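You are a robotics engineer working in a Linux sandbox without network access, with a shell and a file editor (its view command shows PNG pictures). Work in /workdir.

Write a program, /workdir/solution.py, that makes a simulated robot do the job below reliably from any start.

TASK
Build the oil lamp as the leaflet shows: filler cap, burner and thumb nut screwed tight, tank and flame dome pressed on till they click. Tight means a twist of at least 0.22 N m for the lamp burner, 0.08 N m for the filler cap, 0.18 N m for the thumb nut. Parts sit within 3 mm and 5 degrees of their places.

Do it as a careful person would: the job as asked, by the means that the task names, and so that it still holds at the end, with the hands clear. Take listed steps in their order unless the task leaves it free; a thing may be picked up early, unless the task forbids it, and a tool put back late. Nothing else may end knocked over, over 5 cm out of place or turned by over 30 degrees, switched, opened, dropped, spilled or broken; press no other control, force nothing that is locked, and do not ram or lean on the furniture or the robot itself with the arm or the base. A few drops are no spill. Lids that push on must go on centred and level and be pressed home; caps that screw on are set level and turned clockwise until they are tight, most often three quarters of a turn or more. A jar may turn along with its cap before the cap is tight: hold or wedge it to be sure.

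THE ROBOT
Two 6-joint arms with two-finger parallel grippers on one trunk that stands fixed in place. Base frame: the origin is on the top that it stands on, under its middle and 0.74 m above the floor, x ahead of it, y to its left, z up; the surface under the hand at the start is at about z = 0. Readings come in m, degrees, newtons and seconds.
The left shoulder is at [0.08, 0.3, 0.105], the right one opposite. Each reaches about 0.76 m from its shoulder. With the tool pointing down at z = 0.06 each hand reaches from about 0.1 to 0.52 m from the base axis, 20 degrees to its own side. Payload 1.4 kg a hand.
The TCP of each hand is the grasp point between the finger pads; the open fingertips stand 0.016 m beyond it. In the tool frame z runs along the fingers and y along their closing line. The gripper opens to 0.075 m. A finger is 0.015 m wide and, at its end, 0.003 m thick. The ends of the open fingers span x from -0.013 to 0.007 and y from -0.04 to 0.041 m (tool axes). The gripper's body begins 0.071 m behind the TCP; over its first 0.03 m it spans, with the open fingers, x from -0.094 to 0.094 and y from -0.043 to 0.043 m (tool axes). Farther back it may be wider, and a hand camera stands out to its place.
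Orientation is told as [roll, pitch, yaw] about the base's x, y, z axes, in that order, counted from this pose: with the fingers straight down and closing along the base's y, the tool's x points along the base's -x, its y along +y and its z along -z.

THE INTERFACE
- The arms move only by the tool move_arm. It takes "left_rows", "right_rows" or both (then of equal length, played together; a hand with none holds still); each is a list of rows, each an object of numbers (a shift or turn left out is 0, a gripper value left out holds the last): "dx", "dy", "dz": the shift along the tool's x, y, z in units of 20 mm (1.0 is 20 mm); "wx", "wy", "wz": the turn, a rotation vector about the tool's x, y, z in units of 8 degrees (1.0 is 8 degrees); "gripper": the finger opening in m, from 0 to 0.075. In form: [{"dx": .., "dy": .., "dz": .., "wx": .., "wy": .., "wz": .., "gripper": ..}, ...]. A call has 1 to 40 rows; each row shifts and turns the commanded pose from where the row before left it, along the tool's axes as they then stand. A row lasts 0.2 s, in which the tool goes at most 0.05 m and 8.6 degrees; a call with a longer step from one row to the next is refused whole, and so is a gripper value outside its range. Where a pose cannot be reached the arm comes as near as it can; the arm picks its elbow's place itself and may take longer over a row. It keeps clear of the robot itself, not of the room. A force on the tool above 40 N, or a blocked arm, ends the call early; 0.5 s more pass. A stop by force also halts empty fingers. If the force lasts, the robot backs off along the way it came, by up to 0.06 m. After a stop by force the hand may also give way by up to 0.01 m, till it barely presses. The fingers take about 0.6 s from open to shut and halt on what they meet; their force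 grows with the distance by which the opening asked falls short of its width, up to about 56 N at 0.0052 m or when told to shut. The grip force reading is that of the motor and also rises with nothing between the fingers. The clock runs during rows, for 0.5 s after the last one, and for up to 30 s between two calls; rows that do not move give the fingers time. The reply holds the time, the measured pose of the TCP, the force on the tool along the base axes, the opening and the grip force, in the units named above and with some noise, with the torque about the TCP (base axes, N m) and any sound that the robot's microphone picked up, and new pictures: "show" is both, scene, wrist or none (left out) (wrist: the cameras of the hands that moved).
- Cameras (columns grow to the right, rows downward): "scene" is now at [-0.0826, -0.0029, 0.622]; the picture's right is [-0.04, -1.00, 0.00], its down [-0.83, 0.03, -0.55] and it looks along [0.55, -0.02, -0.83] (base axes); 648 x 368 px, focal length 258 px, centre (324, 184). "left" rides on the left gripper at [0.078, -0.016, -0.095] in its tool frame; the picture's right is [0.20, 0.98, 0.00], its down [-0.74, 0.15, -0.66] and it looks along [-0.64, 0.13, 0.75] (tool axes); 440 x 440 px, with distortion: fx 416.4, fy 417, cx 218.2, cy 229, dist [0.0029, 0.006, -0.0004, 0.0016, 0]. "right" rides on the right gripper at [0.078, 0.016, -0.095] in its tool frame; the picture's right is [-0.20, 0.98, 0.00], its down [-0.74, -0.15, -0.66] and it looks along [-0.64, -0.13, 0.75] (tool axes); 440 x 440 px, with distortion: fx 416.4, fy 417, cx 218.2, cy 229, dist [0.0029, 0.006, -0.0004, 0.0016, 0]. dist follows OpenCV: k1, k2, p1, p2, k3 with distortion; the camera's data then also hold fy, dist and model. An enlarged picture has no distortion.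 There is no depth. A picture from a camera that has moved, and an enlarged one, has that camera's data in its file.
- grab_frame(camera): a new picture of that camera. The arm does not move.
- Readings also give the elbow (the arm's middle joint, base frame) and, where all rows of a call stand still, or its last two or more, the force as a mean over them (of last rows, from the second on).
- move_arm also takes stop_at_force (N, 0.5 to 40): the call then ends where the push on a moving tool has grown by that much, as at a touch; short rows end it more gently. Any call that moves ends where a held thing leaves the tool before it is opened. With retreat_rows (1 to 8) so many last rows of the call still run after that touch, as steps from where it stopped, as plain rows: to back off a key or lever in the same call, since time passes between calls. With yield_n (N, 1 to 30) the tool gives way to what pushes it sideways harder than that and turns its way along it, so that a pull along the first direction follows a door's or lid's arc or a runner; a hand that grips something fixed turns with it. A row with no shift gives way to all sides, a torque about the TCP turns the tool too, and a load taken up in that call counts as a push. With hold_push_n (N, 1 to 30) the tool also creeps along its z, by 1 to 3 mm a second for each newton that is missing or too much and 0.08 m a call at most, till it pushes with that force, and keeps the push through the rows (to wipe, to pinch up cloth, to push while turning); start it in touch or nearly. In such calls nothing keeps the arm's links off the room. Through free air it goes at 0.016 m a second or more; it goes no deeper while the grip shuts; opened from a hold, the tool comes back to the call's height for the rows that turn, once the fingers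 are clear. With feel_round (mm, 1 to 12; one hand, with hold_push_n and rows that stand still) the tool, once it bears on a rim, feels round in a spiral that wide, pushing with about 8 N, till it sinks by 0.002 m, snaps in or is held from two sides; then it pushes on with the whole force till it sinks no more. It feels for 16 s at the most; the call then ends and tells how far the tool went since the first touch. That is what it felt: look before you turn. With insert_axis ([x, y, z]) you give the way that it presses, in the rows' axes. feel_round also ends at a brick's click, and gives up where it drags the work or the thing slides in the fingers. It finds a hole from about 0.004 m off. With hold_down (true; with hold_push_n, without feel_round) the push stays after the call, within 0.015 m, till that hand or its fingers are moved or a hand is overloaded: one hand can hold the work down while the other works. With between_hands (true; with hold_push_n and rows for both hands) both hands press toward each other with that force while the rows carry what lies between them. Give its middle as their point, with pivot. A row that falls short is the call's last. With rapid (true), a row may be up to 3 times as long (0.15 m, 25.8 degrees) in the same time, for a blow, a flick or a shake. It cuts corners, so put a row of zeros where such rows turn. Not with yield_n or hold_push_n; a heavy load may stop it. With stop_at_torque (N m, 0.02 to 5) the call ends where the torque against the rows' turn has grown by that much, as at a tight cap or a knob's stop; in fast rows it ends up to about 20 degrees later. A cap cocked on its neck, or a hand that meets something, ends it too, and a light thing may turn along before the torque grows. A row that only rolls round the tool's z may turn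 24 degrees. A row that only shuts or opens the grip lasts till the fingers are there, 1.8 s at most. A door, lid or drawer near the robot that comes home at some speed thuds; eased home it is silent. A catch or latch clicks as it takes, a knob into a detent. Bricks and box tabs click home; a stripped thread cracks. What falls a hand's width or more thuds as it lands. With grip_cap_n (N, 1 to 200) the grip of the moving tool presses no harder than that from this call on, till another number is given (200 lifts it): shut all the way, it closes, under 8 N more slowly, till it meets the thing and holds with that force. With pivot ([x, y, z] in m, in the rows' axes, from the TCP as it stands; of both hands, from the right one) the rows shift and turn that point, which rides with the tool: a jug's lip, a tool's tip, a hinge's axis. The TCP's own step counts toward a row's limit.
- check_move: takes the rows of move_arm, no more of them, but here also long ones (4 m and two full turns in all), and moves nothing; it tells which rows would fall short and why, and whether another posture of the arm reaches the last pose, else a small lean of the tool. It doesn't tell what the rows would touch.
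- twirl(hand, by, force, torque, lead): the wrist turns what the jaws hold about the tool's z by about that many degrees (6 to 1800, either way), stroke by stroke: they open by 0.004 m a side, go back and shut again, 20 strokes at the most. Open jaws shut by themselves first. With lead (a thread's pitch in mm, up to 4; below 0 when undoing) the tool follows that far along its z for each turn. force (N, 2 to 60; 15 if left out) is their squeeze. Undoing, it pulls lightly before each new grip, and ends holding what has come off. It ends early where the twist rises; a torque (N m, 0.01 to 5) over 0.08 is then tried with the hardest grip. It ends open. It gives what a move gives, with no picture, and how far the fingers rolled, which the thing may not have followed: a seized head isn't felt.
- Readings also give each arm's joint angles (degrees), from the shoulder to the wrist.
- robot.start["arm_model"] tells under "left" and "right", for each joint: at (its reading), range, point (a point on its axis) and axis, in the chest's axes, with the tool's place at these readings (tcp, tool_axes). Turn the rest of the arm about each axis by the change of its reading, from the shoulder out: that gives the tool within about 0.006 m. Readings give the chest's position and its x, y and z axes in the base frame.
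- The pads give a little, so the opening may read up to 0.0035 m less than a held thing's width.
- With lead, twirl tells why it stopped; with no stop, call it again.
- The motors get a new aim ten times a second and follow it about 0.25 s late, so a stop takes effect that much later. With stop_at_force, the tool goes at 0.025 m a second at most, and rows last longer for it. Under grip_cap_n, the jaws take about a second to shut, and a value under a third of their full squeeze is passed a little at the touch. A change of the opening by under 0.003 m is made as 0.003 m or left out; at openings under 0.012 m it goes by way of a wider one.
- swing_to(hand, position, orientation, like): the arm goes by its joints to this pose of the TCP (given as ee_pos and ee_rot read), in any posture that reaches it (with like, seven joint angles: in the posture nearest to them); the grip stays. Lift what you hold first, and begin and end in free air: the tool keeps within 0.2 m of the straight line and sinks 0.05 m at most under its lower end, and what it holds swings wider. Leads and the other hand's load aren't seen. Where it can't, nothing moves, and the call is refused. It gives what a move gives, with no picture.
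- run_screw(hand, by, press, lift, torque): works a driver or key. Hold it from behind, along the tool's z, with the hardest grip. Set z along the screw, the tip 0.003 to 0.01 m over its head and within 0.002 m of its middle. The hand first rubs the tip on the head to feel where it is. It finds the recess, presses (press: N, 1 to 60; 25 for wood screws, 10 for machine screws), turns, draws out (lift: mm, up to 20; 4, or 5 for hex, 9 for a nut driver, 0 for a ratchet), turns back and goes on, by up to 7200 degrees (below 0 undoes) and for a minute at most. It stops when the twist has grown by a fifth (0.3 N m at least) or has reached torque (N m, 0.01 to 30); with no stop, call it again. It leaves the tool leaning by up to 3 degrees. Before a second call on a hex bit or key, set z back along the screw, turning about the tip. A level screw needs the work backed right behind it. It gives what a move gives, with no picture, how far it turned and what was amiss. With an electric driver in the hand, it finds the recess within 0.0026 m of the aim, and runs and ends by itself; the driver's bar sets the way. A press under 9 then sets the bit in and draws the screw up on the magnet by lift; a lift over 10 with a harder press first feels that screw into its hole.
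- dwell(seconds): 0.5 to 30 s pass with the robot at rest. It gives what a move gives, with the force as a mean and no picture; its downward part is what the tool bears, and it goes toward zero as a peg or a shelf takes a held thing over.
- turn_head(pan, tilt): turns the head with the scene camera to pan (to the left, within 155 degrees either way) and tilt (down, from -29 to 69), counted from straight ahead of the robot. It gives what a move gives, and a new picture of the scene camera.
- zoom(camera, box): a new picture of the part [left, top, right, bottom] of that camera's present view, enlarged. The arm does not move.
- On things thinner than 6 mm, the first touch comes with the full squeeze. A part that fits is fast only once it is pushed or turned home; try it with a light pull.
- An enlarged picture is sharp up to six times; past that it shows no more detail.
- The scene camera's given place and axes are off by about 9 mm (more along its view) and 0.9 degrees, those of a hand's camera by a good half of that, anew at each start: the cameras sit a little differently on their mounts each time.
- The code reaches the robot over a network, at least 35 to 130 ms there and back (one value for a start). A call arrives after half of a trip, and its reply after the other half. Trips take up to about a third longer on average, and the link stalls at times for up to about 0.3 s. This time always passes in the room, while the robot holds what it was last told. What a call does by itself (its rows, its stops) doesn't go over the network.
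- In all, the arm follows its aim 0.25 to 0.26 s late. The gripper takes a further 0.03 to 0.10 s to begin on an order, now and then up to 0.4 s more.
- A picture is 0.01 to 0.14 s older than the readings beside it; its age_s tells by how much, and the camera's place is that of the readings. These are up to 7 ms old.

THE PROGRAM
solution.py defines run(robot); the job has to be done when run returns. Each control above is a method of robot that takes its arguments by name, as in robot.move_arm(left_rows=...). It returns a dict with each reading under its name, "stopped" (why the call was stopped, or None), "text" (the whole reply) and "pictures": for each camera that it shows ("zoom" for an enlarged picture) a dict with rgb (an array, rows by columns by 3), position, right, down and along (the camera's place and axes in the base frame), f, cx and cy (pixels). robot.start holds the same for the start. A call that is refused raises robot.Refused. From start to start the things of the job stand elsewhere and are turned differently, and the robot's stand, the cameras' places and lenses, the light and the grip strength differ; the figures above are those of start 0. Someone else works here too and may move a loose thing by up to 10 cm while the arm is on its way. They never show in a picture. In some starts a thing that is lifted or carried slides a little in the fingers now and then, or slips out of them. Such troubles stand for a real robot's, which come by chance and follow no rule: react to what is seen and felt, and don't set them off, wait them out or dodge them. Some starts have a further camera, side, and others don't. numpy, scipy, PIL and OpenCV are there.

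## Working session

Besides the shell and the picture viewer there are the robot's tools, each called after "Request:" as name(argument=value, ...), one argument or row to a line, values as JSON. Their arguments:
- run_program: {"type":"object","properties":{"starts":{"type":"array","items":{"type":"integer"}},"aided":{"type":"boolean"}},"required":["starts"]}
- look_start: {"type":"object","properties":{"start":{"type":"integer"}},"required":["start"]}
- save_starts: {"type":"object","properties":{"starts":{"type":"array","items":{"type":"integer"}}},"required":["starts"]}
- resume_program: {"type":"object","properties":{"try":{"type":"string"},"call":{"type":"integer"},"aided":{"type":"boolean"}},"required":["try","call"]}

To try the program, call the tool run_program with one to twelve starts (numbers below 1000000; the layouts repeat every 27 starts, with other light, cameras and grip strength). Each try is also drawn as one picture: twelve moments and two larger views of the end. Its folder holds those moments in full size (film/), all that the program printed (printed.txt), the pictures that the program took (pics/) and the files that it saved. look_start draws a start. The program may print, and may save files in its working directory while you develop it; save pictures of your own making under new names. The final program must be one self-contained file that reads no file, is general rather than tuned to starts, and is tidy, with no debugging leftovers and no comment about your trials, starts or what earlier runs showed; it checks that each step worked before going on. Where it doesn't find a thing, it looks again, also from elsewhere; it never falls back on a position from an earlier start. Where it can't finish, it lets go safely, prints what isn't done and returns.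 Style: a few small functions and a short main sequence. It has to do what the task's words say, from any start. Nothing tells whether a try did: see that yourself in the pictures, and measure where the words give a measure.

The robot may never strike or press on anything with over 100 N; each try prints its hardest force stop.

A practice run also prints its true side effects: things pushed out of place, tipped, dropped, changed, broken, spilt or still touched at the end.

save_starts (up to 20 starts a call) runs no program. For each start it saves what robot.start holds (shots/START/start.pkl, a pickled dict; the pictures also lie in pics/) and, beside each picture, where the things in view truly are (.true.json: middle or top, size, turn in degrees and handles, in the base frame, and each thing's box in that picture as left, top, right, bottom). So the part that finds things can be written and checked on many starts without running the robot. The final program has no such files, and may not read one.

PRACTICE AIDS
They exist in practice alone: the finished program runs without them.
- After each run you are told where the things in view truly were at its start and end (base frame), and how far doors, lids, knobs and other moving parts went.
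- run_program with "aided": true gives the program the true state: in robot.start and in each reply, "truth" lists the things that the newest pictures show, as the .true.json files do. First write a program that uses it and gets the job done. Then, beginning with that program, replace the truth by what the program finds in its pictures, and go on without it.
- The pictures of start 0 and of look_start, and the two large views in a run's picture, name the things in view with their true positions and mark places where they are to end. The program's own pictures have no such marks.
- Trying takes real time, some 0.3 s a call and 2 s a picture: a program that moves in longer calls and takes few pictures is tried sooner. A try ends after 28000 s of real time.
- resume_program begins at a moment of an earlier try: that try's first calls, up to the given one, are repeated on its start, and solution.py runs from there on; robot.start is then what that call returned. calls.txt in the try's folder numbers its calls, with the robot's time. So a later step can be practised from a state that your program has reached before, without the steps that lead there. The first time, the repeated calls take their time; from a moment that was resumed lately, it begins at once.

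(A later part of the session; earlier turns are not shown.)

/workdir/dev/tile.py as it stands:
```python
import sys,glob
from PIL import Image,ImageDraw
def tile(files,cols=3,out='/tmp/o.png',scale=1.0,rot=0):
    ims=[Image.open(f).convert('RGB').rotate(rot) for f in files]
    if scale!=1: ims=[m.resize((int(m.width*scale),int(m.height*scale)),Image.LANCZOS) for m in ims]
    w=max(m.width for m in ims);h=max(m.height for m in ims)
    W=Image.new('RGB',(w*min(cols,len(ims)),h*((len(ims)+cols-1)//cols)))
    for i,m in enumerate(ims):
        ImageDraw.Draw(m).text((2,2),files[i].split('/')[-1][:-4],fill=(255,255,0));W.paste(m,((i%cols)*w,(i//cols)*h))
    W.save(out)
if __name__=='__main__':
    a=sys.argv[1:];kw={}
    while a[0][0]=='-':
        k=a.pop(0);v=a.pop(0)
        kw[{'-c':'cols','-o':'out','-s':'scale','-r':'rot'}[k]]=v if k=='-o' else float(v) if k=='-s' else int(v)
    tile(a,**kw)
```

```bash
cd /workdir; awk '/== built washer/{p=1} /== built collar/{p=0} p' runs/028_start14/trace.txt | grep -B6 "^!!" | grep -v "ask\|bearings\|turn_head\|survey\|find \|review" | cut -c1-330 | sed 's/fingers [0-9.\/]*, //; s/M \[[^]]*\]//'
```

```text
#434 t830  R n1  p [228.6  39.9  93.1] F [-1.2 -2.7 -1.3]  g42.2/29 
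  < push 13.2 14 rel [-0.2  0.2  4.9] lean 1.7 yaw -144 
  #435 look R: tank 0.86/0.2, burner 0.65/0.2, stand 0.94/0.1, washer 0.73/0.3 
  #436 look L: tank 0.83/0.6, burner 0.70/0.2, cap 0.49/0.3, washer 0.61/0.0 
  < measure rel [-0.5 -0.   5. ] lean 0.9 yaw -144 
#437 t836  L n32  p [151.1  57.9 369.7] F [-1.   0.2 -1.8]  g62.2/0 left hand out of reach, approached as far as the arm can: row 17 (row 17: the arm would meet the other arm; short by 0.022 m and 3.0 degrees)
!! burner: the left arm was stopped: out of reach
--
#439 t838  L n1 {'grip_cap_n': 200} p [150.1  57.  370.8] F [-0.1  0.3 -1.6]  g75.1/0 
#440 t838  R n1  p [228.3  40.1  93.3] F [-1.1 -3.4 -2.5]  g42.2/30 
#441 t840  R n1 {'grip_cap_n': 200} p [228.2  40.3  93.4] F [-0.9 -1.3 -1.1]  g57.3/0 
#442 t840  R n6 {'stop_at_force': 15} p [228.   40.6  95.2] F [-1.2 -1.9 -0.7]  g57.3/0 right hand out of reach, approached as far as the arm can: row 1 (row 1: the arm would meet the other arm; short by 0.01 m and 1.0 degrees)
#443 t841  L n19  p [150.1  57.  371.2] F [ 0.7  0.7 -0.2]  g75.1/0 left hand out of reach, approached as far as the arm can: row 1 (row 1: the arm would meet the other arm; short by 0.017 m and 3.0 degrees)
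!! burner: the left arm was stopped: out of reach
--
#445 t843  L n1 {'grip_cap_n': 200} p [150.1  57.  371.3] F [ 0.6  0.4 -0.8]  g75.1/0 
#446 t844  R n1  p [227.9  40.4  95.3] F [-0.8 -2.2 -1.5]  g57.3/0 
#447 t845  R n1 {'grip_cap_n': 200} p [228.5  40.5  95.1] F [-1.1 -2.7 -0.8]  g72.2/0 
#448 t848  R n7 {'stop_at_force': 15} p [228.   39.9 134.7] F [-0.8 -2.9 -1.4]  g72.2/0 
#449 t849  L n19  p [152.3  56.5 377.6] F [-0.5 -0.3 -1.1]  g75.1/0 left hand out of reach, approached as far as the arm can: row 1 (row 1: the arm would meet the other arm; short by 0.007 m and 2.0 degrees)
!! burner: the left arm was stopped: out of reach
--
  < push 8.8 14 rel [ 0.8 -0.7  0.5] lean 0.6 yaw 157 
  #709 look R: tank 0.96/1.2, burner 0.64/0.3, collar 0.63/0.1, stand 0.60/0.1, rack 0.81/0.8, cap 0.83/0.2, washer 0.58/0.0, wick 0.72/0.0 
  #710 look L: tank 0.77/0.6, burner 0.68/0.1, collar 0.65/0.2, stand 0.78/0.1, washer 0.67/0.0, wick 0.76/0.0, chimney 0.32/0.9 
  < measure rel [0.9 0.4 0.5] lean 0.5 yaw 157 
> let_go right burner (real 1403s)
#711 t1309  R n1 {'grip_cap_n': 200} p [228.4  39.2 107.7] F [-1.4 -2.2 -0.2]  g69.6/0 
!! collar: a pose is out of reach
```

```bash
cd /workdir; awk '/== built tank/{p=1} /== built cap/{p=0} p' runs/028_start16/trace.txt | grep -v "ask\|bearings\|turn_head\|survey\|find \|grip_cap_n': 200" | cut -c1-200 | sed 's/fingers [0-9.\/]*, //; s/, \(washer\|burner\|rack\|dome\|wick\|collar\|chimney\|stand\|tank\|nut\) [0-9.\/]*//g; s/M \[[^]]*\]//' | awk '!/^#/ || /reach|stopped|cap_n/' | sed -n '78,125p'; grep -n "F \[[^]]*[3-9][0-9]\.[0-9]" runs/028_start16/trace.txt | cut -c1-200; grep -i "force" runs/028_start16/printed.txt | head; grep -n "stopped" runs/028_start16/trace.txt | grep -v "row [0-9]*: *\(the twist\|the torque\|$\)" | cut -c1-220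 | tail
```

```text
  #682 look R: cap 0.81/1.6 
#683 t855  R n6  p [  99.8 -171.2   63.4] F [-0.7 -0.7  2. ]  g47.2/0 right hand out of reach, approached as far as the arm can: row 2 (row 2: the arm would meet the robot's body;
!! cap: the right arm was stopped: out of reach
> recover (real 816s)
#688 t860  R n6 {'stop_at_force': 15} p [ 102.4 -167.4   61.9] F [1.  0.9 0.8]  g62.0/0 | stopped in row 1: the arm was blocked (hand on the robot's body)
  #703 review gone [] cap [80,-158,9] L171
> mount cap (real 847s)
> make_room cap (real 856s)
> set_aside cap (real 859s)
> take cap right w25 f10 t145 a0 (real 862s)
  #743 look R: cap 0.79/1.2 
  #745 look R: cap 0.80/1.4 
#753 t924  R n1 {'grip_cap_n': 30} p [  74.5 -166.4   25.7] F [-0.6 -2.5  8.9]  g23.8/28 the right forearm leant on something, up to 35 N | hardest press of base, trunk or arm so 
  #755 look R: cap 0.94/3.6 
> lay_down right (real 880s)
  #758 look R: cap 0.84/0.3 
#761 t939  R n7 {'stop_at_force': 8} p [ 331.7 -166.8    9.8] F [-4.2 -1.4  8.8]  g23.8/28 hardest press of base, trunk or arm so far: 39 N | | stopped in row 7: 
> let_go right (real 893s)
  #765 look R: cap 0.58/7.1 
  #767 review gone [] cap [342,-152,13] L98
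> mount cap (real 904s)
> make_room cap (real 910s)
> set_aside cap (real 911s)
> take cap left w25 f6 t115 a0 (real 914s)
  #782 look L: cap 0.71/1.4 
!! cap: a pose is out of reach
> recover (real 921s)
  #801 review gone [] cap [343,-153,13] L102
> mount cap (real 949s)
> take cap left w25 f7 t70 a0 (real 955s)
  #811 look L: cap 0.53/1.5 
  #813 look L: cap 0.60/1.7 
#822 t1036  L n1 {'grip_cap_n': 30} p [ 331.8 -160.6   28.9] F [-2.9  1.8  5.2]  g24.2/28 hardest press of base, trunk or arm so far: 39 N | 
  #824 look L: cap 0.43/1.5 
  #828 look L: cap 0.46/0.4 
  #831 look L: tank 0.55/0.4, cap 0.43/0.1 
  #832 look R: tank 0.65/1.9, cap 0.61/1.2 
  < measure rel [ 1.3  0.3 34.9] lean 1.5 yaw -26 
  #834 look L: tank 0.68/0.6, cap 0.47/0.6 
  #835 look R: tank 0.63/0.1, cap 0.68/0.8 
  < measure rel [ 0.1  0.3 25.4] lean 1.1 yaw -25 
  #836 look L: tank 0.73/0.1, cap 0.48/0.3 
  #837 look R: tank 0.61/0.2, cap 0.70/0.4 
  < measure rel [ 0.2  0.3 25.2] lean 1.5 yaw -24 
  #839 look L: tank 0.74/0.8, cap 0.54/0.4 
  #840 look R: tank 0.52/0.2, cap 0.69/0.6 
  < measure rel [-1.4 -0.1 12.6] lean 3.7 yaw -25 
  #844 look L: tank 0.78/0.6, cap 0.50/0.3 
250:!! cap: the right arm was stopped: out of reach
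503:!! cap: the right arm was stopped: out of reach
548:!! cap: the right arm was stopped: out of reach
596:!! cap: the right arm was stopped: out of reach
653:!! cap: the right arm was stopped: out of reach
713:!! cap: the right arm was stopped: out of reach
719:#688 t860  R n6 {'stop_at_force': 15} p [ 102.4 -167.4   61.9] F [1.  0.9 0.8] M [-0.07, 0.02, 0.07] g62.0/0 | stopped in row 1: the arm was blocked (hand on the robot's body)
888:#846 t1073  L n6 {'stop_at_force': 8} p [182.7 -20.6  80.5] F [-1.1  4.7 11.2] M [1.49, 1.14, -0.23] g24.2/27 hardest press of base, trunk or arm so far: 39 N | | stopped in row 5: the force on the tool passed its li
1686:#1488 t2147  L n38  p [425.3 457.6 234. ] F [-0.7  0.9 -1.6] M [-0.03, -0.02, 0.03] g0.0/39 heard: thud | hardest press of base, trunk or arm so far: 39 N | | stopped in row 10: the held thing left the tool
1687:!! reflector: the left arm was stopped: stopped in row 10 (left hand): the held thing left the tool; the commanded pose is now the measured one
```

```bash
cd /workdir; awk '/#844 look/{p=1} /== built cap/{p=0} p' runs/028_start16/trace.txt | grep -v "ask\|bearings\|turn_head\|find \|grip_cap_n': 200" | cut -c1-240 | sed 's/hardest press[^|]*|//; s/fingers [0-9.\/]*, //; s/, \(washer\|burner\|rack\|dome\|wick\|collar\|chimney\|stand\|nut\) [0-9.\/]*//g; s/M \[[^]]*\]//' | awk '!/^#/ || /reach|stopped|cap_n|heard/' | head -70 | cut -c1-150; cd runs/028_start16; python3 /workdir/dev/tile.py -c 4 -s 0.8 -o /tmp/w/a.png v743.jpg v758.jpg v765.jpg v811.jpg v824.jpg v831.jpg v840.jpg v844.jpg
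```

```text
  #844 look L: tank 0.78/0.6, cap 0.50/0.3 
  #845 look R: tank 0.58/0.3, cap 0.74/0.2 
  < measure rel [-0.4  0.4 13.4] lean 1.0 yaw -25 
#846 t1073  L n6 {'stop_at_force': 8} p [182.7 -20.6  80.5] F [-1.1  4.7 11.2]  g24.2/27  | stopped in row 5: the force on the tool passed its limit a
  < push 14.6 8 rel [-0.5  0.5  4.8] lean 1.1 yaw -25 
  #852 look L: tank 0.59/0.4, cap 0.50/1.2 
#855 t1089  L n1 {'grip_cap_n': 30} p [183.1 -26.2  83.3] F [ 0.2  0.7 -0.1]  g23.4/30  
  < regrip () None level 4.32 off 0.7 4.3 1.1 
  < stroke (6.0, 0.19) (False, 36) level 4.17 off 0.7 4.3 1.1 
  #860 look L: tank 0.72/0.2, cap 0.59/0.3 
#863 t1100  L n1 {'grip_cap_n': 30} p [184.1 -25.3  84.2] F [0.2 0.3 0. ]  g23.4/30  
  < regrip () None level 4.37 off 0.3 4.4 1.7 
  < stroke (6.0, 0.19) (False, 35) level 4.22 off 0.3 4.4 1.7 
  #868 look L: tank 0.76/1.1, cap 0.53/0.7 
#872 t1111  L n1 {'grip_cap_n': 30} p [183.2 -25.9  84.7] F [0.9 0.2 0.5]  g23.4/29  
  < regrip () None level 4.14 off 0.3 4.1 1.2 
  < stroke (6.0, 0.19) (False, 29) level 4.02 off 0.3 4.1 1.2 
  #877 look L: tank 0.73/0.4, cap 0.46/0.3 
#883 t1126  L n1 {'grip_cap_n': 30} p [183.7 -24.7  84.1] F [-0.4  1.   0.8]  g23.4/30  
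  < regrip () None level 4.12 off 0.3 4.1 1.3 
  < stroke (6.0, 0.19) (False, 35) level 3.97 off 0.3 4.1 1.3 
  #888 look L: tank 0.78/0.9, cap 0.49/0.4 
#891 t1137  L n1 {'grip_cap_n': 30} p [181.2 -23.4  82.7] F [ 1.2 -2.3  0.3]  g23.8/26  
  < regrip () None level 3.80 off 0.2 3.8 1.7 
  < stroke (6.0, 0.19) (False, 29) level 3.68 off 0.2 3.8 1.7 
  #896 look L: tank 0.74/0.7, cap 0.57/0.3 
#899 t1148  L n1 {'grip_cap_n': 30} p [182.6 -22.6  82.8] F [-0.2 -0.1 -0.2]  g23.8/30  
  < regrip () None level 3.89 off 0.3 3.9 1.2 
  < stroke (6.0, 0.19) (False, 35) level 3.74 off 0.3 3.9 1.2 
  #904 look L: tank 0.74/0.4, cap 0.53/0.4 
#906 t1158  L n1 {'grip_cap_n': 30} p [183.  -22.7  83.4] F [-0.5  1.2  0.3]  g23.4/30  
  < regrip () None level 3.45 off 0.2 3.5 1.4 
  < stroke (6.0, 0.19) (False, 29) level 3.33 off 0.2 3.5 1.4 
  #911 look L: tank 0.73/0.6, cap 0.47/0.3 
#917 t1172  L n1 {'grip_cap_n': 30} p [181.5 -21.8  82.4] F [ 1.4 -2.9 -0.5]  g23.8/26  
  < regrip () None level 3.23 off 0.2 3.2 1.5 
  < stroke (6.0, 0.19) (False, 29) level 3.11 off 0.2 3.2 1.5 
  #922 look L: tank 0.78/0.5, cap 0.46/0.3 
#924 t1181  L n1 {'grip_cap_n': 30} p [183.1 -21.3  82.9] F [-0.7  1.6  0.6]  g23.8/29  
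  < regrip () None level 3.22 off 0.2 3.2 0.9 
  < stroke (6.0, 0.19) (False, 35) level 3.07 off 0.2 3.2 0.9 
  #929 look L: tank 0.77/0.2, cap 0.46/0.4 
#930 t1189  L n1 {'grip_cap_n': 30} p [182.1 -20.9  81.7] F [0.1 0.3 0.4]  g23.8/29  
  < regrip () None level 2.99 off 0.3 3.0 1.6 
  < stroke (6.0, 0.19) (False, 29) level 2.86 off 0.3 3.0 1.6 
  #935 look L: tank 0.68/1.1, cap 0.47/0.4 
#937 t1199  L n1 {'grip_cap_n': 30} p [182.3 -20.6  82.9] F [ 0.2 -1.7 -0.5]  g23.8/31  
  < regrip () None level 2.76 off 0.3 2.8 1.8 
  < stroke (6.0, 0.19) (False, 29) level 2.64 off 0.3 2.8 1.8 
  #942 look L: tank 0.73/0.2, cap 0.44/0.4 
#943 t1207  L n1 {'grip_cap_n': 30} p [181.6 -20.8  81.4] F [ 0.5  1.1 -0.1]  g23.8/30  
  < regrip () None level 2.76 off 0.3 2.8 1.1 
  < stroke (6.0, 0.19) (False, 35) level 2.61 off 0.3 2.8 1.1 
  #948 look L: tank 0.80/0.1, cap 0.52/0.3 
#953 t1220  L n1 {'grip_cap_n': 30} p [181.6 -20.4  82.2] F [0.2 1.5 0.5]  g23.8/30  
  < regrip () None level 2.55 off 0.2 2.5 1.2 
  < stroke (6.0, 0.19) (False, 29) level 2.42 off 0.2 2.5 1.2 
  #958 look L: tank 0.70/0.4, cap 0.50/0.3 
#959 t1228  L n1 {'grip_cap_n': 30} p [182.3 -19.9  81.6] F [ 0.5  0.  -0. ]  g24.2/26  
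  < regrip () None level 2.56 off 0.2 2.6 0.5 
  < stroke (6.0, 0.19) (False, 29) level 2.44 off 0.2 2.6 0.5 
  #964 look L: tank 0.76/0.7, cap 0.47/0.3 
#966 t1238  L n1 {'grip_cap_n': 30} p [182.5 -19.3  82.5] F [ 0.4 -0.7 -0.4]  g24.2/30  
  < regrip () None level 2.25 off 0.3 2.2 1.4 
  < stroke (6.0, 0.19) (False, 29) level 2.12 off 0.3 2.2 1.4 
  #971 look L: tank 0.77/0.3, cap 0.47/0.5 
#972 t1246  L n1 {'grip_cap_n': 30} p [181.4 -18.3  81.3] F [-0.2  0.8  0.9]  g24.2/30  
  < regrip () None level 2.10 off 0.3 2.1 1.7 
  < stroke (6.0, 0.19) (False, 29) level 1.98 off 0.3 2.1 1.7 
  #977 look L: tank 0.75/0.7, cap 0.42/2.7 
```

View /tmp/w/a.png

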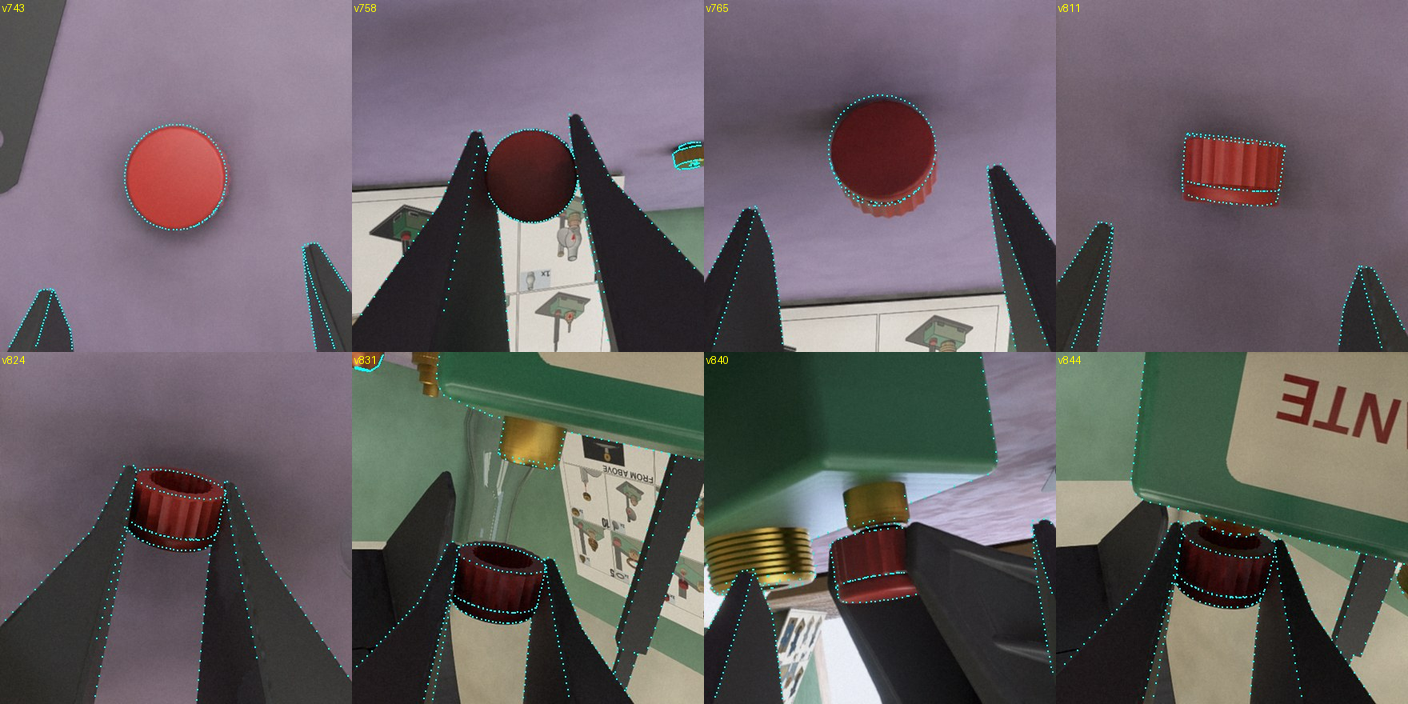

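```bash
cd /workdir; wc -l src/*.py; ls dev; cat src/a_geometry.py
```

```text
   280 src/a_geometry.py
   179 src/b_things.py
   425 src/c_vision.py
   266 src/d_arm.py
   327 src/e_shop.py
   341 src/f_job.py
   441 src/g_mount.py
  2259 total
__pycache__
build.py
cal.pkl
cal1.py
cal2.py
cal3.pkl
cal3.py
cal4.py
cal5.pkl
cal5.py
cal_a.pkl
d1.py
d2.py
d3.py
d4.py
dims.py
driver.py
drv.py
e1.py
e2.py
f3.py
fake.py
fake2.py
har.py
i1.py
i2.py
i3.py
i4.py
k0.py
kin.py
kp1.py
kp2.py
kp3.py
l1.py
lib0.py
lint.py
probe_body.py
r1.py
ref.png
s1.py
s2.py
s3.py
s4.py
s4b.py
s5.py
self1.py
sub.py
sum.sh
t1.py
tile.py
tr.sh
"""Builds the oil lamp as the leaflet shows.

Every thing on the table has a mesh whose edges are fitted to the pictures.  One Kalman filter
holds the places of the things together with the errors of the arms and the cameras, so each
picture improves both.  Lengths are in m (shapes in mm) and angles in degrees.
"""
import collections
import itertools
import re

import cv2
import numpy as np
from scipy.spatial import ConvexHull
from scipy.spatial.distance import cdist
from scipy.spatial.transform import Rotation

cv2.setNumThreads(1)
MM = 1e-3
UP = np.array([0.0, 0.0, 1.0])


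class Trouble(Exception):
    """A step did not work out."""


# ---------------------------------------------------------------- poses

def turn(axis, degrees):
    """Pose that turns about the x, y or z axis (0, 1, 2)."""
    c, s = np.cos(np.radians(degrees)), np.sin(np.radians(degrees))
    i, j = (axis + 1) % 3, (axis + 2) % 3
    T = np.eye(4)
    T[i, i], T[i, j], T[j, i], T[j, j] = c, -s, s, c
    return T


def shift(x=0.0, y=0.0, z=0.0):
    T = np.eye(4)
    T[:3, 3] = x, y, z
    return T


def inverse(T):
    out = np.eye(4)
    out[:3, :3] = T[:3, :3].T
    out[:3, 3] = -T[:3, :3].T @ T[:3, 3]
    return out


def carry(T, points):
    return np.asarray(points, float) @ T[:3, :3].T + T[:3, 3]


def nudged(T, step):
    """T turned about its own origin by step[:3] (radians) and shifted by step[3:]."""
    out = T.copy()
    out[:3, :3] = cv2.Rodrigues(np.array(step[:3], float))[0] @ T[:3, :3]
    out[:3, 3] += step[3:]
    return out


def between(A, B):
    """The step that nudges A into B."""
    return np.r_[Rotation.from_matrix(B[:3, :3] @ A[:3, :3].T).as_rotvec(), B[:3, 3] - A[:3, 3]]


def straight(A, B, step=0.01, angle=4.0):
    """Poses on the straight way from A (left out) to B."""
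    d = between(A, B)
    n = int(np.ceil(max(length(d[3:]) / step, np.degrees(length(d[:3])) / angle, 1e-6)))
    return [nudged(A, d * (i + 1) / n) for i in range(n)]


def length(v):
    return np.sqrt(np.sum(np.square(v), axis=-1))


def unit(v):
    return v / np.maximum(length(v), 1e-12)[..., None]


def heading(v):
    return np.degrees(np.arctan2(v[1], v[0]))


def lean(T):
    """Angle between a pose's z axis and the vertical."""
    return np.degrees(np.arccos(np.clip(T[2, 2], -1, 1)))


def wrapped(degrees):
    return (degrees + 180) % 360 - 180


def spun_like(T, other):
    """T turned about its own z axis till it is most like the other pose."""
    M = T[:3, :3].T @ other[:3, :3]
    return T @ turn(2, heading([M[0, 0] + M[1, 1], M[1, 0] - M[0, 1]]))


# ---------------------------------------------------------------- the arms' geometry

SIDE = {"left": -1, "right": 1}
DOWN = np.diag([-1.0, 1.0, -1.0, 1.0])
LOWEST = np.array([-148.0, -88, 18, -88, 2, -118])
HIGHEST = np.array([173.0, 118, 175, 88, 178, 118])
UPPER_ARM, FOREARM, WRIST, HAND = 0.264, (0.245, 0.06), 0.074, (0.044, 0.0, 0.1663)
LINK_MASSES = np.array([1.24, 0.85, 0.46, 0.35, 0.51])


def base_of(hand):
    return np.array([0.06, -0.3 * SIDE[hand], 0.105])


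def chain(hand, q):
    """Pose of the TCP, and a point and the direction of each joint's axis."""
    s = SIDE[hand]
    foot = shift(*base_of(hand)) @ turn(2, s * q[0])
    shoulder = foot @ shift(0.02) @ turn(1, q[1])
    elbow = shoulder @ shift(z=UPPER_ARM) @ turn(1, q[2] - 90)
    pitch = elbow @ shift(FOREARM[0], 0, FOREARM[1]) @ turn(1, q[3] - 90)
    roll = pitch @ shift(z=-WRIST) @ turn(0, -s * (q[4] - 90)) @ turn(2, -s * q[5]) @ DOWN
    points = np.array([T[:3, 3] for T in (foot, shoulder, elbow, pitch, roll, roll)])
    across = foot[:3, 1]
    axes = np.array([s * UP, across, across, across, -s * pitch[:3, 0], s * roll[:3, 2]])
    return roll @ shift(*HAND), points, axes


def tool_pose(hand, q):
    return chain(hand, q)[0]


def joints_for(hand, T):
    """Joint angles that give this pose of the TCP; NaN where it is out of reach."""
    s = SIDE[hand]
    wrist = T[:3, 3] - T[:3, :3] @ HAND - base_of(hand)
    azimuth = heading(wrist)
    M = turn(2, -azimuth) @ T @ DOWN
    pitch = np.arctan2(M[0, 2], M[2, 2])
    out = np.hypot(*wrist[:2]) - 0.02 + WRIST * np.sin(pitch)
    up = wrist[2] + WRIST * np.cos(pitch)
    fore = np.hypot(*FOREARM)
    cosine = (out ** 2 + up ** 2 - UPPER_ARM ** 2 - fore ** 2) / (2 * UPPER_ARM * fore)
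    if abs(cosine) > 1:
        return np.full(6, np.nan)
    bend = np.arccos(cosine)
    shoulder = np.arctan2(out, up) - np.arctan2(fore * np.sin(bend), UPPER_ARM + fore * cosine)
    elbow = bend + np.arctan2(FOREARM[1], FOREARM[0])
    return np.degrees([s * np.radians(azimuth), shoulder, elbow, pitch + np.pi - shoulder - elbow,
                       np.pi / 2 + s * np.arcsin(np.clip(M[1, 2], -1, 1)), -s * np.arctan2(M[1, 0], M[1, 1])])


def joint_room(q):
    """Degrees to the nearest end stop of a joint."""
    return np.nan_to_num(np.minimum(q - LOWEST, HIGHEST - q).min(), nan=-99.0)


def weight_torques(hand, q):
    """What the arm's own weight lays on each joint, in N m."""
    T, points, axes = chain(hand, q)
    middles = np.vstack([(points[1:4] + points[2:5]) / 2, points[4], points[4] + 0.084 * T[:3, 2]])
    borne = LINK_MASSES * (np.arange(1, 6) >= np.arange(6)[:, None])
    levers = borne @ middles - borne.sum(1)[:, None] * points
    return np.sum(axes * np.cross(levers, -9.81 * UP), axis=1)


def pose_of(position, rpy):
    return shift(*position) @ turn(2, rpy[2]) @ turn(1, rpy[1]) @ turn(0, rpy[0]) @ DOWN


def camera_pose(picture):
    u, _, v = np.linalg.svd(np.array([picture["right"], picture["down"], picture["along"]]).T)
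    T = shift(*picture["position"])
    T[:3, :3] = u @ v
    return T


# ---------------------------------------------------------------- meshes

def skin(grid):
    """Solid from a grid of points that closes on itself both ways."""
    here = np.arange(grid.size // 3).reshape(grid.shape[:2])
    beside, above = np.roll(here, -1, 0), np.roll(here, -1, 1)
    across = np.roll(beside, -1, 1)
    return grid.reshape(-1, 3), np.stack([here, beside, across, here, across, above], axis=-1).reshape(-1, 3)


def lathe(profile, at=(0, 0, 0), sides=36):
    """Solid of revolution from a closed, counter-clockwise loop of (radius, height)."""
    r, z = np.array(profile, float).T
    a = (np.arange(sides)[:, None] + 0.5) * 2 * np.pi / sides
    r = np.maximum(r, 0.01) * (np.sqrt(2) if sides == 4 else 1)
    return skin(np.stack([r * np.cos(a), r * np.sin(a), z + 0 * a], axis=-1) + at)


def loft(sections):
    """Solid through rectangles (z, x from, x to, y from, y to), listed by rising z."""
    rings = np.array([[(x1, y1, z), (x0, y1, z), (x0, y0, z), (x1, y0, z)] for z, x0, x1, y0, y1 in sections], float)
    first, last = (0.999 * ring.mean(0) + 0.001 * ring for ring in rings[[0, -1]])
    return skin(np.array([first, *rings, last]).swapaxes(0, 1))


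def hull(points):
    points = np.array(points, float)
    solid = ConvexHull(points)
    a, b, c = points[solid.simplices.T]
    outward = np.sum(np.cross(b - a, c - a) * solid.equations[:, :3], axis=1) > 0
    return points, np.where(outward[:, None], solid.simplices, solid.simplices[:, ::-1])


def corners(xs, ys, zs):
    return np.array(list(itertools.product(xs, ys, zs)), float)


def box(xs, ys, zs, rounding=0.0):
    if not rounding:
        return hull(corners(xs, ys, zs))
    octant = unit(np.array([v for v in itertools.product(range(4), repeat=3) if sum(v) == 3], float))
    signs = corners((-1, 1), (-1, 1), (-1, 1))
    return hull((corners(xs, ys, zs)[:, None] + rounding * signs[:, None] * (octant - 1)).reshape(-1, 3))


def placed(T, solid):
    return carry(T, solid[0]), solid[1]


class Mesh:
    """Triangles of several solids (given in mm), with the two faces that meet at each edge."""

    def __init__(self, *solids):
        starts = np.cumsum([0] + [len(points) for points, _ in solids])
        self.points = np.vstack([points for points, _ in solids]) * MM
        self.faces = np.vstack([faces + start for (_, faces), start in zip(solids, starts)])
        a, b, c = self.points[self.faces.T]
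        normals = np.cross(b - a, c - a)
        self.normals, self.areas, self.middles = unit(normals), length(normals) / 2, (a + b + c) / 3
        ends = np.sort(np.stack([self.faces, np.roll(self.faces, -1, 1)], axis=-1).reshape(-1, 2))
        order = np.lexsort(ends.T)
        self.edges, self.sides = ends[order[::2]], order.reshape(-1, 2) // 3
        self.sharp = np.sum(np.prod(self.normals[self.sides], axis=1), axis=1) < np.cos(np.radians(40))
        self.real = length(self.points[self.edges, :2]).max(1) > 0.05 * MM
        self.centre = (self.points.min(0) + self.points.max(0)) / 2
        self.radius = length(self.points - self.centre).max()

    def facing(self, eye):
        return np.sum(self.normals * (eye - self.middles), axis=1) > 0

    def outline(self, eye, count):
        """Points spread over the edges that may show from eye: edge numbers and fractions."""
        front = self.facing(eye)[self.sides]
        chosen = np.flatnonzero(self.real & ((front[:, 0] != front[:, 1]) | (self.sharp & front.any(1))))
        a, b = self.points[self.edges[chosen].T]
        seen = length(unit(a - eye) - unit(b - eye))
        ends = np.cumsum(seen)
        along = (np.arange(count) + 0.5) * ends[-1] / count
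        i = np.searchsorted(ends, along)
        return chosen[i], 1 - (ends[i] - along) / seen[i]

    def samples(self, count, eye=None):
        """Points spread over the faces, or over those that are turned to eye."""
        slant = 1 if eye is None else np.maximum(np.sum(self.normals * unit(eye - self.middles), axis=1), 0)
        seen = np.cumsum(self.areas * slant)
        faces = self.faces[np.searchsorted(seen, (np.arange(count) + 0.5) * seen[-1] / count)]
        shares = np.random.default_rng(0).dirichlet((1.5, 1.5, 1.5), count)
        return np.sum(self.points[faces] * shares[..., None], axis=1)

    def hides(self, T, points):
        """Which points lie behind the mesh, with T and the points in a camera's frame."""
        centre = carry(T, self.centre)
        beside = length(np.cross(unit(points), centre)) > self.radius
        hidden = np.zeros(len(points), bool)
        if beside.all():
            return hidden
        a, b, c = carry(T, self.points)[self.faces[self.facing(inverse(T)[:3, 3])].T]
        planes = [np.cross(b, a), np.cross(c, b), np.cross(a, c)]
        rays = points[~beside]
        ray, face = np.nonzero((rays @ planes[0].T >= 0) & (rays @ planes[1].T >= 0) & (rays @ planes[2].T >= 0))
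        share = np.sum(a * planes[1], axis=1)[face] / np.sum(rays[ray] * sum(planes)[face], axis=1)
        hidden[np.flatnonzero(~beside)[ray[(1 - share) * length(rays[ray]) > 0.3 * MM]]] = True
        return hidden
```

```bash
cd /workdir; cat src/b_things.py
```

```text
from a_geometry import *


# ---------------------------------------------------------------- the things

Step = collections.namedtuple("Step", "host seat clear entry catch play view twist")
STEPS = {  # the seat on the host; heights over it where the part is clear, enters and is caught;
    # side play and the radius to be watched (all in mm); the twist that makes it tight (N m)
    "tank": Step("stand", (0, -32, 10), 30, 14, 9, 1.0, 130, 0),
    "cap": Step("tank", (46, 0, 50), 25, 10, 6.5, 0.8, 45, 0.08),
    "washer": Step("tank", (-16, 0, 50), 30, 16, 2.5, 1.0, 55, 0),
    "burner": Step("tank", (-16, 0, 53.5), 28, 12.5, 8, 0.8, 55, 0.22),
    "wick": Step("burner", (0, 0, -49.7), 106, 94, 2.5, 1.0, 45, 0),
    "collar": Step("burner", (0, 0, 18), 46, 6, 2, 0.45, 60, 0),
    "dome": Step("burner", (0, 0, 24), 40, 10, 7, 0.6, 50, 0),
    "reflector": Step("stand", (-16, 61, 151), 72, 60, 2.5, 0.6, 90, 0),
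    "nut": Step("stand", (-16, 61, 199), 26, 12, 9, 0.6, 45, 0.18),
    "chimney": Step("collar", (0, 0, 4), 52, 16, 3, 1.0, 65, 0),
}
TABLE_TINT = np.array([0.12, -0.13, 4.95])
COLOURS = {  # ranges of log red/green, log green/blue and log brightness, relative to the table's
    "black": ((-0.15, -0.06), (0.1, 0.22), (-1.5, -0.55)),
    "green": ((-1.0, -0.5), (0.25, 0.6), (-1.0, 0.0)),
    "red": ((0.6, 1.3), (0.05, 0.32), (-1.0, -0.1)),
    "brass": ((0.08, 0.35), (0.7, 1.7), (-1.3, 0.1)),
    "copper": ((0.33, 0.65), (0.28, 0.65), (-1.2, -0.1)),
    "cork": ((0.09, 0.18), (0.45, 0.6), (-0.6, 0.1)),
    "wood": ((-0.04, 0.04), (0.34, 0.46), (-0.6, 0.15)),
    "white": ((-0.12, -0.04), (0.16, 0.28), (-0.1, 0.6)),
    "glass": ((-0.13, -0.055), (0.025, 0.1), (-0.45, -0.05)),
    "table": ((-0.02, 0.02), (-0.03, 0.04), (-0.7, 0.3)),
}


class Thing:
    """A part, a fixture, a hand or a camera, posed in its parent's frame."""

    def __init__(self, name, mesh=None, colour=None, blocks=()):
        self.name, self.mesh, self.colour, self.blocks = name, mesh, colour, list(blocks)
        self.parent = self.local = self.slot = self.q = self.table = self.lens = None
        self.mounted = False

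    def known(self):
        return self.q is not None or (self.local is not None and (self.parent is None or self.parent.known()))

    def in_lamp(self):
        return self.name == "stand" or (self.parent is not None and self.parent.in_lamp())


def block(xs, ys, zs, T=np.eye(4), rounded=False):
    """A box (mm) that the arms keep clear of."""
    low, high = np.array([xs, ys, zs], float).T * MM
    return T @ shift(*(low + high) / 2), (high - low) / 2, rounded


def drum(radius, zs, x=0, y=0, T=np.eye(4)):
    """An upright cylinder (mm) that the arms keep clear of."""
    return block((x - radius, x + radius), (y - radius, y + radius), zs, T, True)


def make_stand():
    def clip(T, half, out):
        return placed(T, loft([(z, -half, half, out + lead, out + 3) for z, lead in ((5, 0), (18, 0), (23.5, 2.9))]))

    bay = shift(0, -32)
    clips = [clip(bay @ turn(2, a) @ shift(x), 12, 29.8) for a in (0, 180) for x in (-42, 42)]
    clips += [clip(bay @ turn(2, a), 16.8, 66.1) for a in (90, 270)]
    post = lathe([(0, 5), (7, 5), (7, 151), (4, 151), (4, 197.4), (2.9, 199.2), (0, 199.2)], (-16, 61, 0), 4)
    stud = lathe([(0, 190), (2.95, 190), (2.95, 210), (2, 211), (0, 211)], (-16, 61, 0), 16)
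    return Thing("stand", Mesh(box((-81, 81), (-79, 79), (0, 10), 1.5), post, stud, *clips), "black",
                 [block((-81, 81), (-79, 79), (0, 10)), block((-69, 69), (-62, -2), (10, 23.5)),
                  block((-23, -9), (54, 68), (10, 151)), block((-20, -12), (57, 65), (151, 211))])


def make_tank():
    neck = lathe([(7.7, 40), (16.9, 40), (16.9, 64.2), (15.1, 66), (7.7, 66)], (-16, 0, 0))
    filler = lathe([(5.4, 40), (7.7, 40), (7.7, 59), (6.6, 60), (5.4, 60)], (46, 0, 0), 24)
    return Thing("tank", Mesh(box((-65, 65), (-29, 29), (0, 49.9), 3.5), neck, filler), "green",
                 [block((-65, 65), (-29, 29), (0, 50)), drum(17, (50, 66), -16), drum(8, (50, 60), 46)])


DISH = turn(0, 90) @ shift(0, -0.0069)
SLEEVE = [lathe([(4.25, 0), (7.75, 0), (7.75, 48.1), (4.25, 48.1)], sides=4), box((-6, 6), (-29.6, -7), (0.1, 3.4))]


def make_reflector():
    facing = turn(0, 90)
    dish = lathe([(0, 29.3), (25, 31.1), (50, 36.5), (50, 37.6), (25, 32.2), (0, 30.4)], (0, -6.9, 0), 24)
    return Thing("reflector", Mesh(*SLEEVE, placed(facing, dish)), "mirror",
                 [block((-8, 8), (-8, 8), (0, 48)), drum(50, (35, 38), T=DISH), drum(35, (29, 35), T=DISH)])


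def make_rack():
    socket = lathe([(5.5, 5), (13, 5), (13, 38.5), (5.5, 38.5)], sides=20)
    peg = lathe([(0, 5), (7, 5), (7, 69), (3.9, 69), (3.9, 98), (0, 98)], (-80, 25, 0), 4)
    rails = [((x - 2, x + 2), (-17, 17), (5, 18)) for x in (50, 90)]
    board = ((-124, 114), (-43, 43), (0, 8))
    return Thing("rack", Mesh(box(*board, 1.5), socket, peg, *(box(*rail) for rail in rails)), "wood",
                 [block(*board), drum(13, (8, 38.5)), block((-87, -73), (18, 32), (8, 98)), *(block(*r) for r in rails)])


def make_leaflet():
    sheet = hull([(x, y + dy, z) for x in (-210, 210) for y, z in ((-95, 1.5), (55.5, 262)) for dy in (0, 1)])
    leaning = shift(0, -0.096) @ turn(0, -30)
    return Thing("leaflet", Mesh(sheet), "white",
                 [block((-210, 210), (0, 80), (0, 305), leaning), block((-210, 210), (-10, 100), (0, 150))])


def make_trunk():
    drums = [(55, (0, 15), 0, 0), (42, (0, 700), -12, 0), (60, (0, 150), 60, 300), (60, (0, 150), 60, -300)]
    solids = [lathe([(0, 0), (r, 0), (r, min(top, 300)), (0, min(top, 300))], (x, y, 0), 12) for r, (_, top), x, y in drums]
    return Thing("trunk", Mesh(*solids), "black", [drum(r + 5, *rest) for r, *rest in drums])


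def make_plates():
    plates = [((22, 98), (y - 100, y + 100), (0, 6)) for y in (-300, 300)]
    return Thing("base plates", Mesh(*(box(*plate) for plate in plates)), "black", [block(*plate) for plate in plates])


def make_round(name, colour, profile, *drums, sides=36):
    return Thing(name, Mesh(lathe(profile, sides=sides)), colour, [drum(r, (z0, z1)) for r, z0, z1 in drums])


def make_things():
    return [
        make_leaflet(), make_stand(), make_tank(), make_rack(),
        make_round("cap", "red", [(0, 0), (12.4, 0), (12.4, 10.9), (12.2, 10.9), (12.2, 13.1), (12, 13.8),
                                  (11.5, 14.3), (10.8, 14.5), (0, 14.5)], (12.5, 0, 15)),
        make_round("washer", "cork", [(17.75, 0), (25, 0), (25, 3.5), (17.75, 3.5)], (25, 0, 3.5)),
        make_round("burner", "brass", [(0, 0), (22, 0), (22, 18), (16, 18), (16, 24), (13, 24), (13, 33), (12, 34),
                                       (8, 34), (8, 44), (6.75, 44), (5.5, 38), (5.5, 20), (0, 20)],
                   (22, 0, 18), (16, 18, 24), (13, 24, 34), (8, 34, 44)),
        make_round("wick", "white", [(0, 0), (3, 0), (4.55, 3), (4.55, 101), (3, 104), (0, 104)], (4.5, 0, 104), sides=16),
        make_round("collar", "brass", [(16.6, 0), (29, 0), (29, 19.1), (28.1, 19.6), (26.2, 16), (26.2, 4), (16.6, 4)],
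                   (29, 0, 20)),
        make_round("dome", "copper", [(7, 0), (18, 0), (18, 25), (15.2, 34), (9.05, 39.2), (7, 38.15)], (18, 0, 39)),
        make_round("nut", "brass", [(3.3, 0), (7.5, 0), (7.5, 4.2), (12.8, 4.2), (12.8, 14), (3.3, 14)], (13, 0, 14)),
        make_round("chimney", "glass", [(0, 0), (25.4, 0), (25.4, 25.5), (33.2, 43.5), (36, 60.5), (32.6, 78.3),
                                        (22.5, 104.8), (19.9, 119.5), (19.9, 160), (0, 160)],
                   (26, 0, 28), (36, 28, 85), (30, 85, 100), (23, 100, 115), (20, 115, 160)),
        make_reflector(),
    ]


FINGER = [(-62, -70, 5.9, 1.8, 24.9), (-54.3, -66.6, 6.4, 3.3, 24.9), (-42, -55.7, 6.4, 2.55, 19.8),
          (-12.2, -29.2, 6.4, 0.75, 7.4), (6.1, -13.1, 6.2, 0, 4.2), (16, -4.9, 5.5, 0.2, 2.9)]


def finger_mesh(gap):
    """Both fingers; only their outer part has edges true enough to be fitted."""
    half = gap / MM / 2
    mesh = Mesh(loft([(z, x0, x1, half + y0, half + y1) for z, x0, x1, y0, y1 in FINGER]),
                loft([(z, x0, x1, -half - y1, -half - y0) for z, x0, x1, y0, y1 in FINGER]))
    mesh.real = mesh.points[mesh.edges, 2].min(1) > -0.045
    return mesh


FINGER_BALLS = np.array([(x, y, z, r) for z, y, r, xs in (
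    (13, 1.5, 3, (3, -3)), (5, 2, 3.5, (3, -4, -10)), (-3, 2.5, 4, (2, -8, -17)), (-12, 4, 5, (1, -11, -24)),
    (-25, 7, 8, (-1, -17, -33)), (-41, 11, 10, (-4, -25, -46)), (-59, 14, 12, (-6, -32, -58, -84))) for x in xs]) * MM
BODY_BALLS = np.array([(x, y, -92, 23) for x in (-72, -44, -16) for y in (-24, 24)]
                      + [(-44, 0, z, 38) for z in (-125, -160)]) * MM
STALK_BALLS = np.array([(82, 16, -102, 23), (55, 11, -112, 12), (30, 7, -120, 12), (5, 3, -128, 12)]) * MM
LINK_BALLS = [(1, 2, 0.5, 45), (1, 2, 0.75, 45), (2, 3, 0, 60), (2, 3, 0.25, 55), (2, 3, 0.5, 50), (2, 3, 0.75, 50),
              (3, 4, 0, 55), (3, 4, 1, 45)]


def hand_balls(hand, gap):
    """Balls (x, y, z, radius) that cover the gripper and its camera, in the tool's frame."""
    finger = FINGER_BALLS + (0, gap / 2, 0, 0)
    return np.vstack([finger, finger * (1, -1, 1, 1), BODY_BALLS, STALK_BALLS * (1, SIDE[hand], 1, 1)])


def arm_balls(hand, q, balls):
    """Those balls, and others along the arm's links and round its wrist motor, in the base frame."""
    T, joints, axes = chain(hand, q)
    links = [(*joints[a] + share * (joints[b] - joints[a]), r * MM) for a, b, share, r in LINK_BALLS]
    motor = [(*joints[i] - 0.06 * SIDE[hand] * axes[4], 0.04) for i in (3, 4)]
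    return np.vstack([np.c_[carry(T, balls[:, :3]), balls[:, 3]], motor, links])
```

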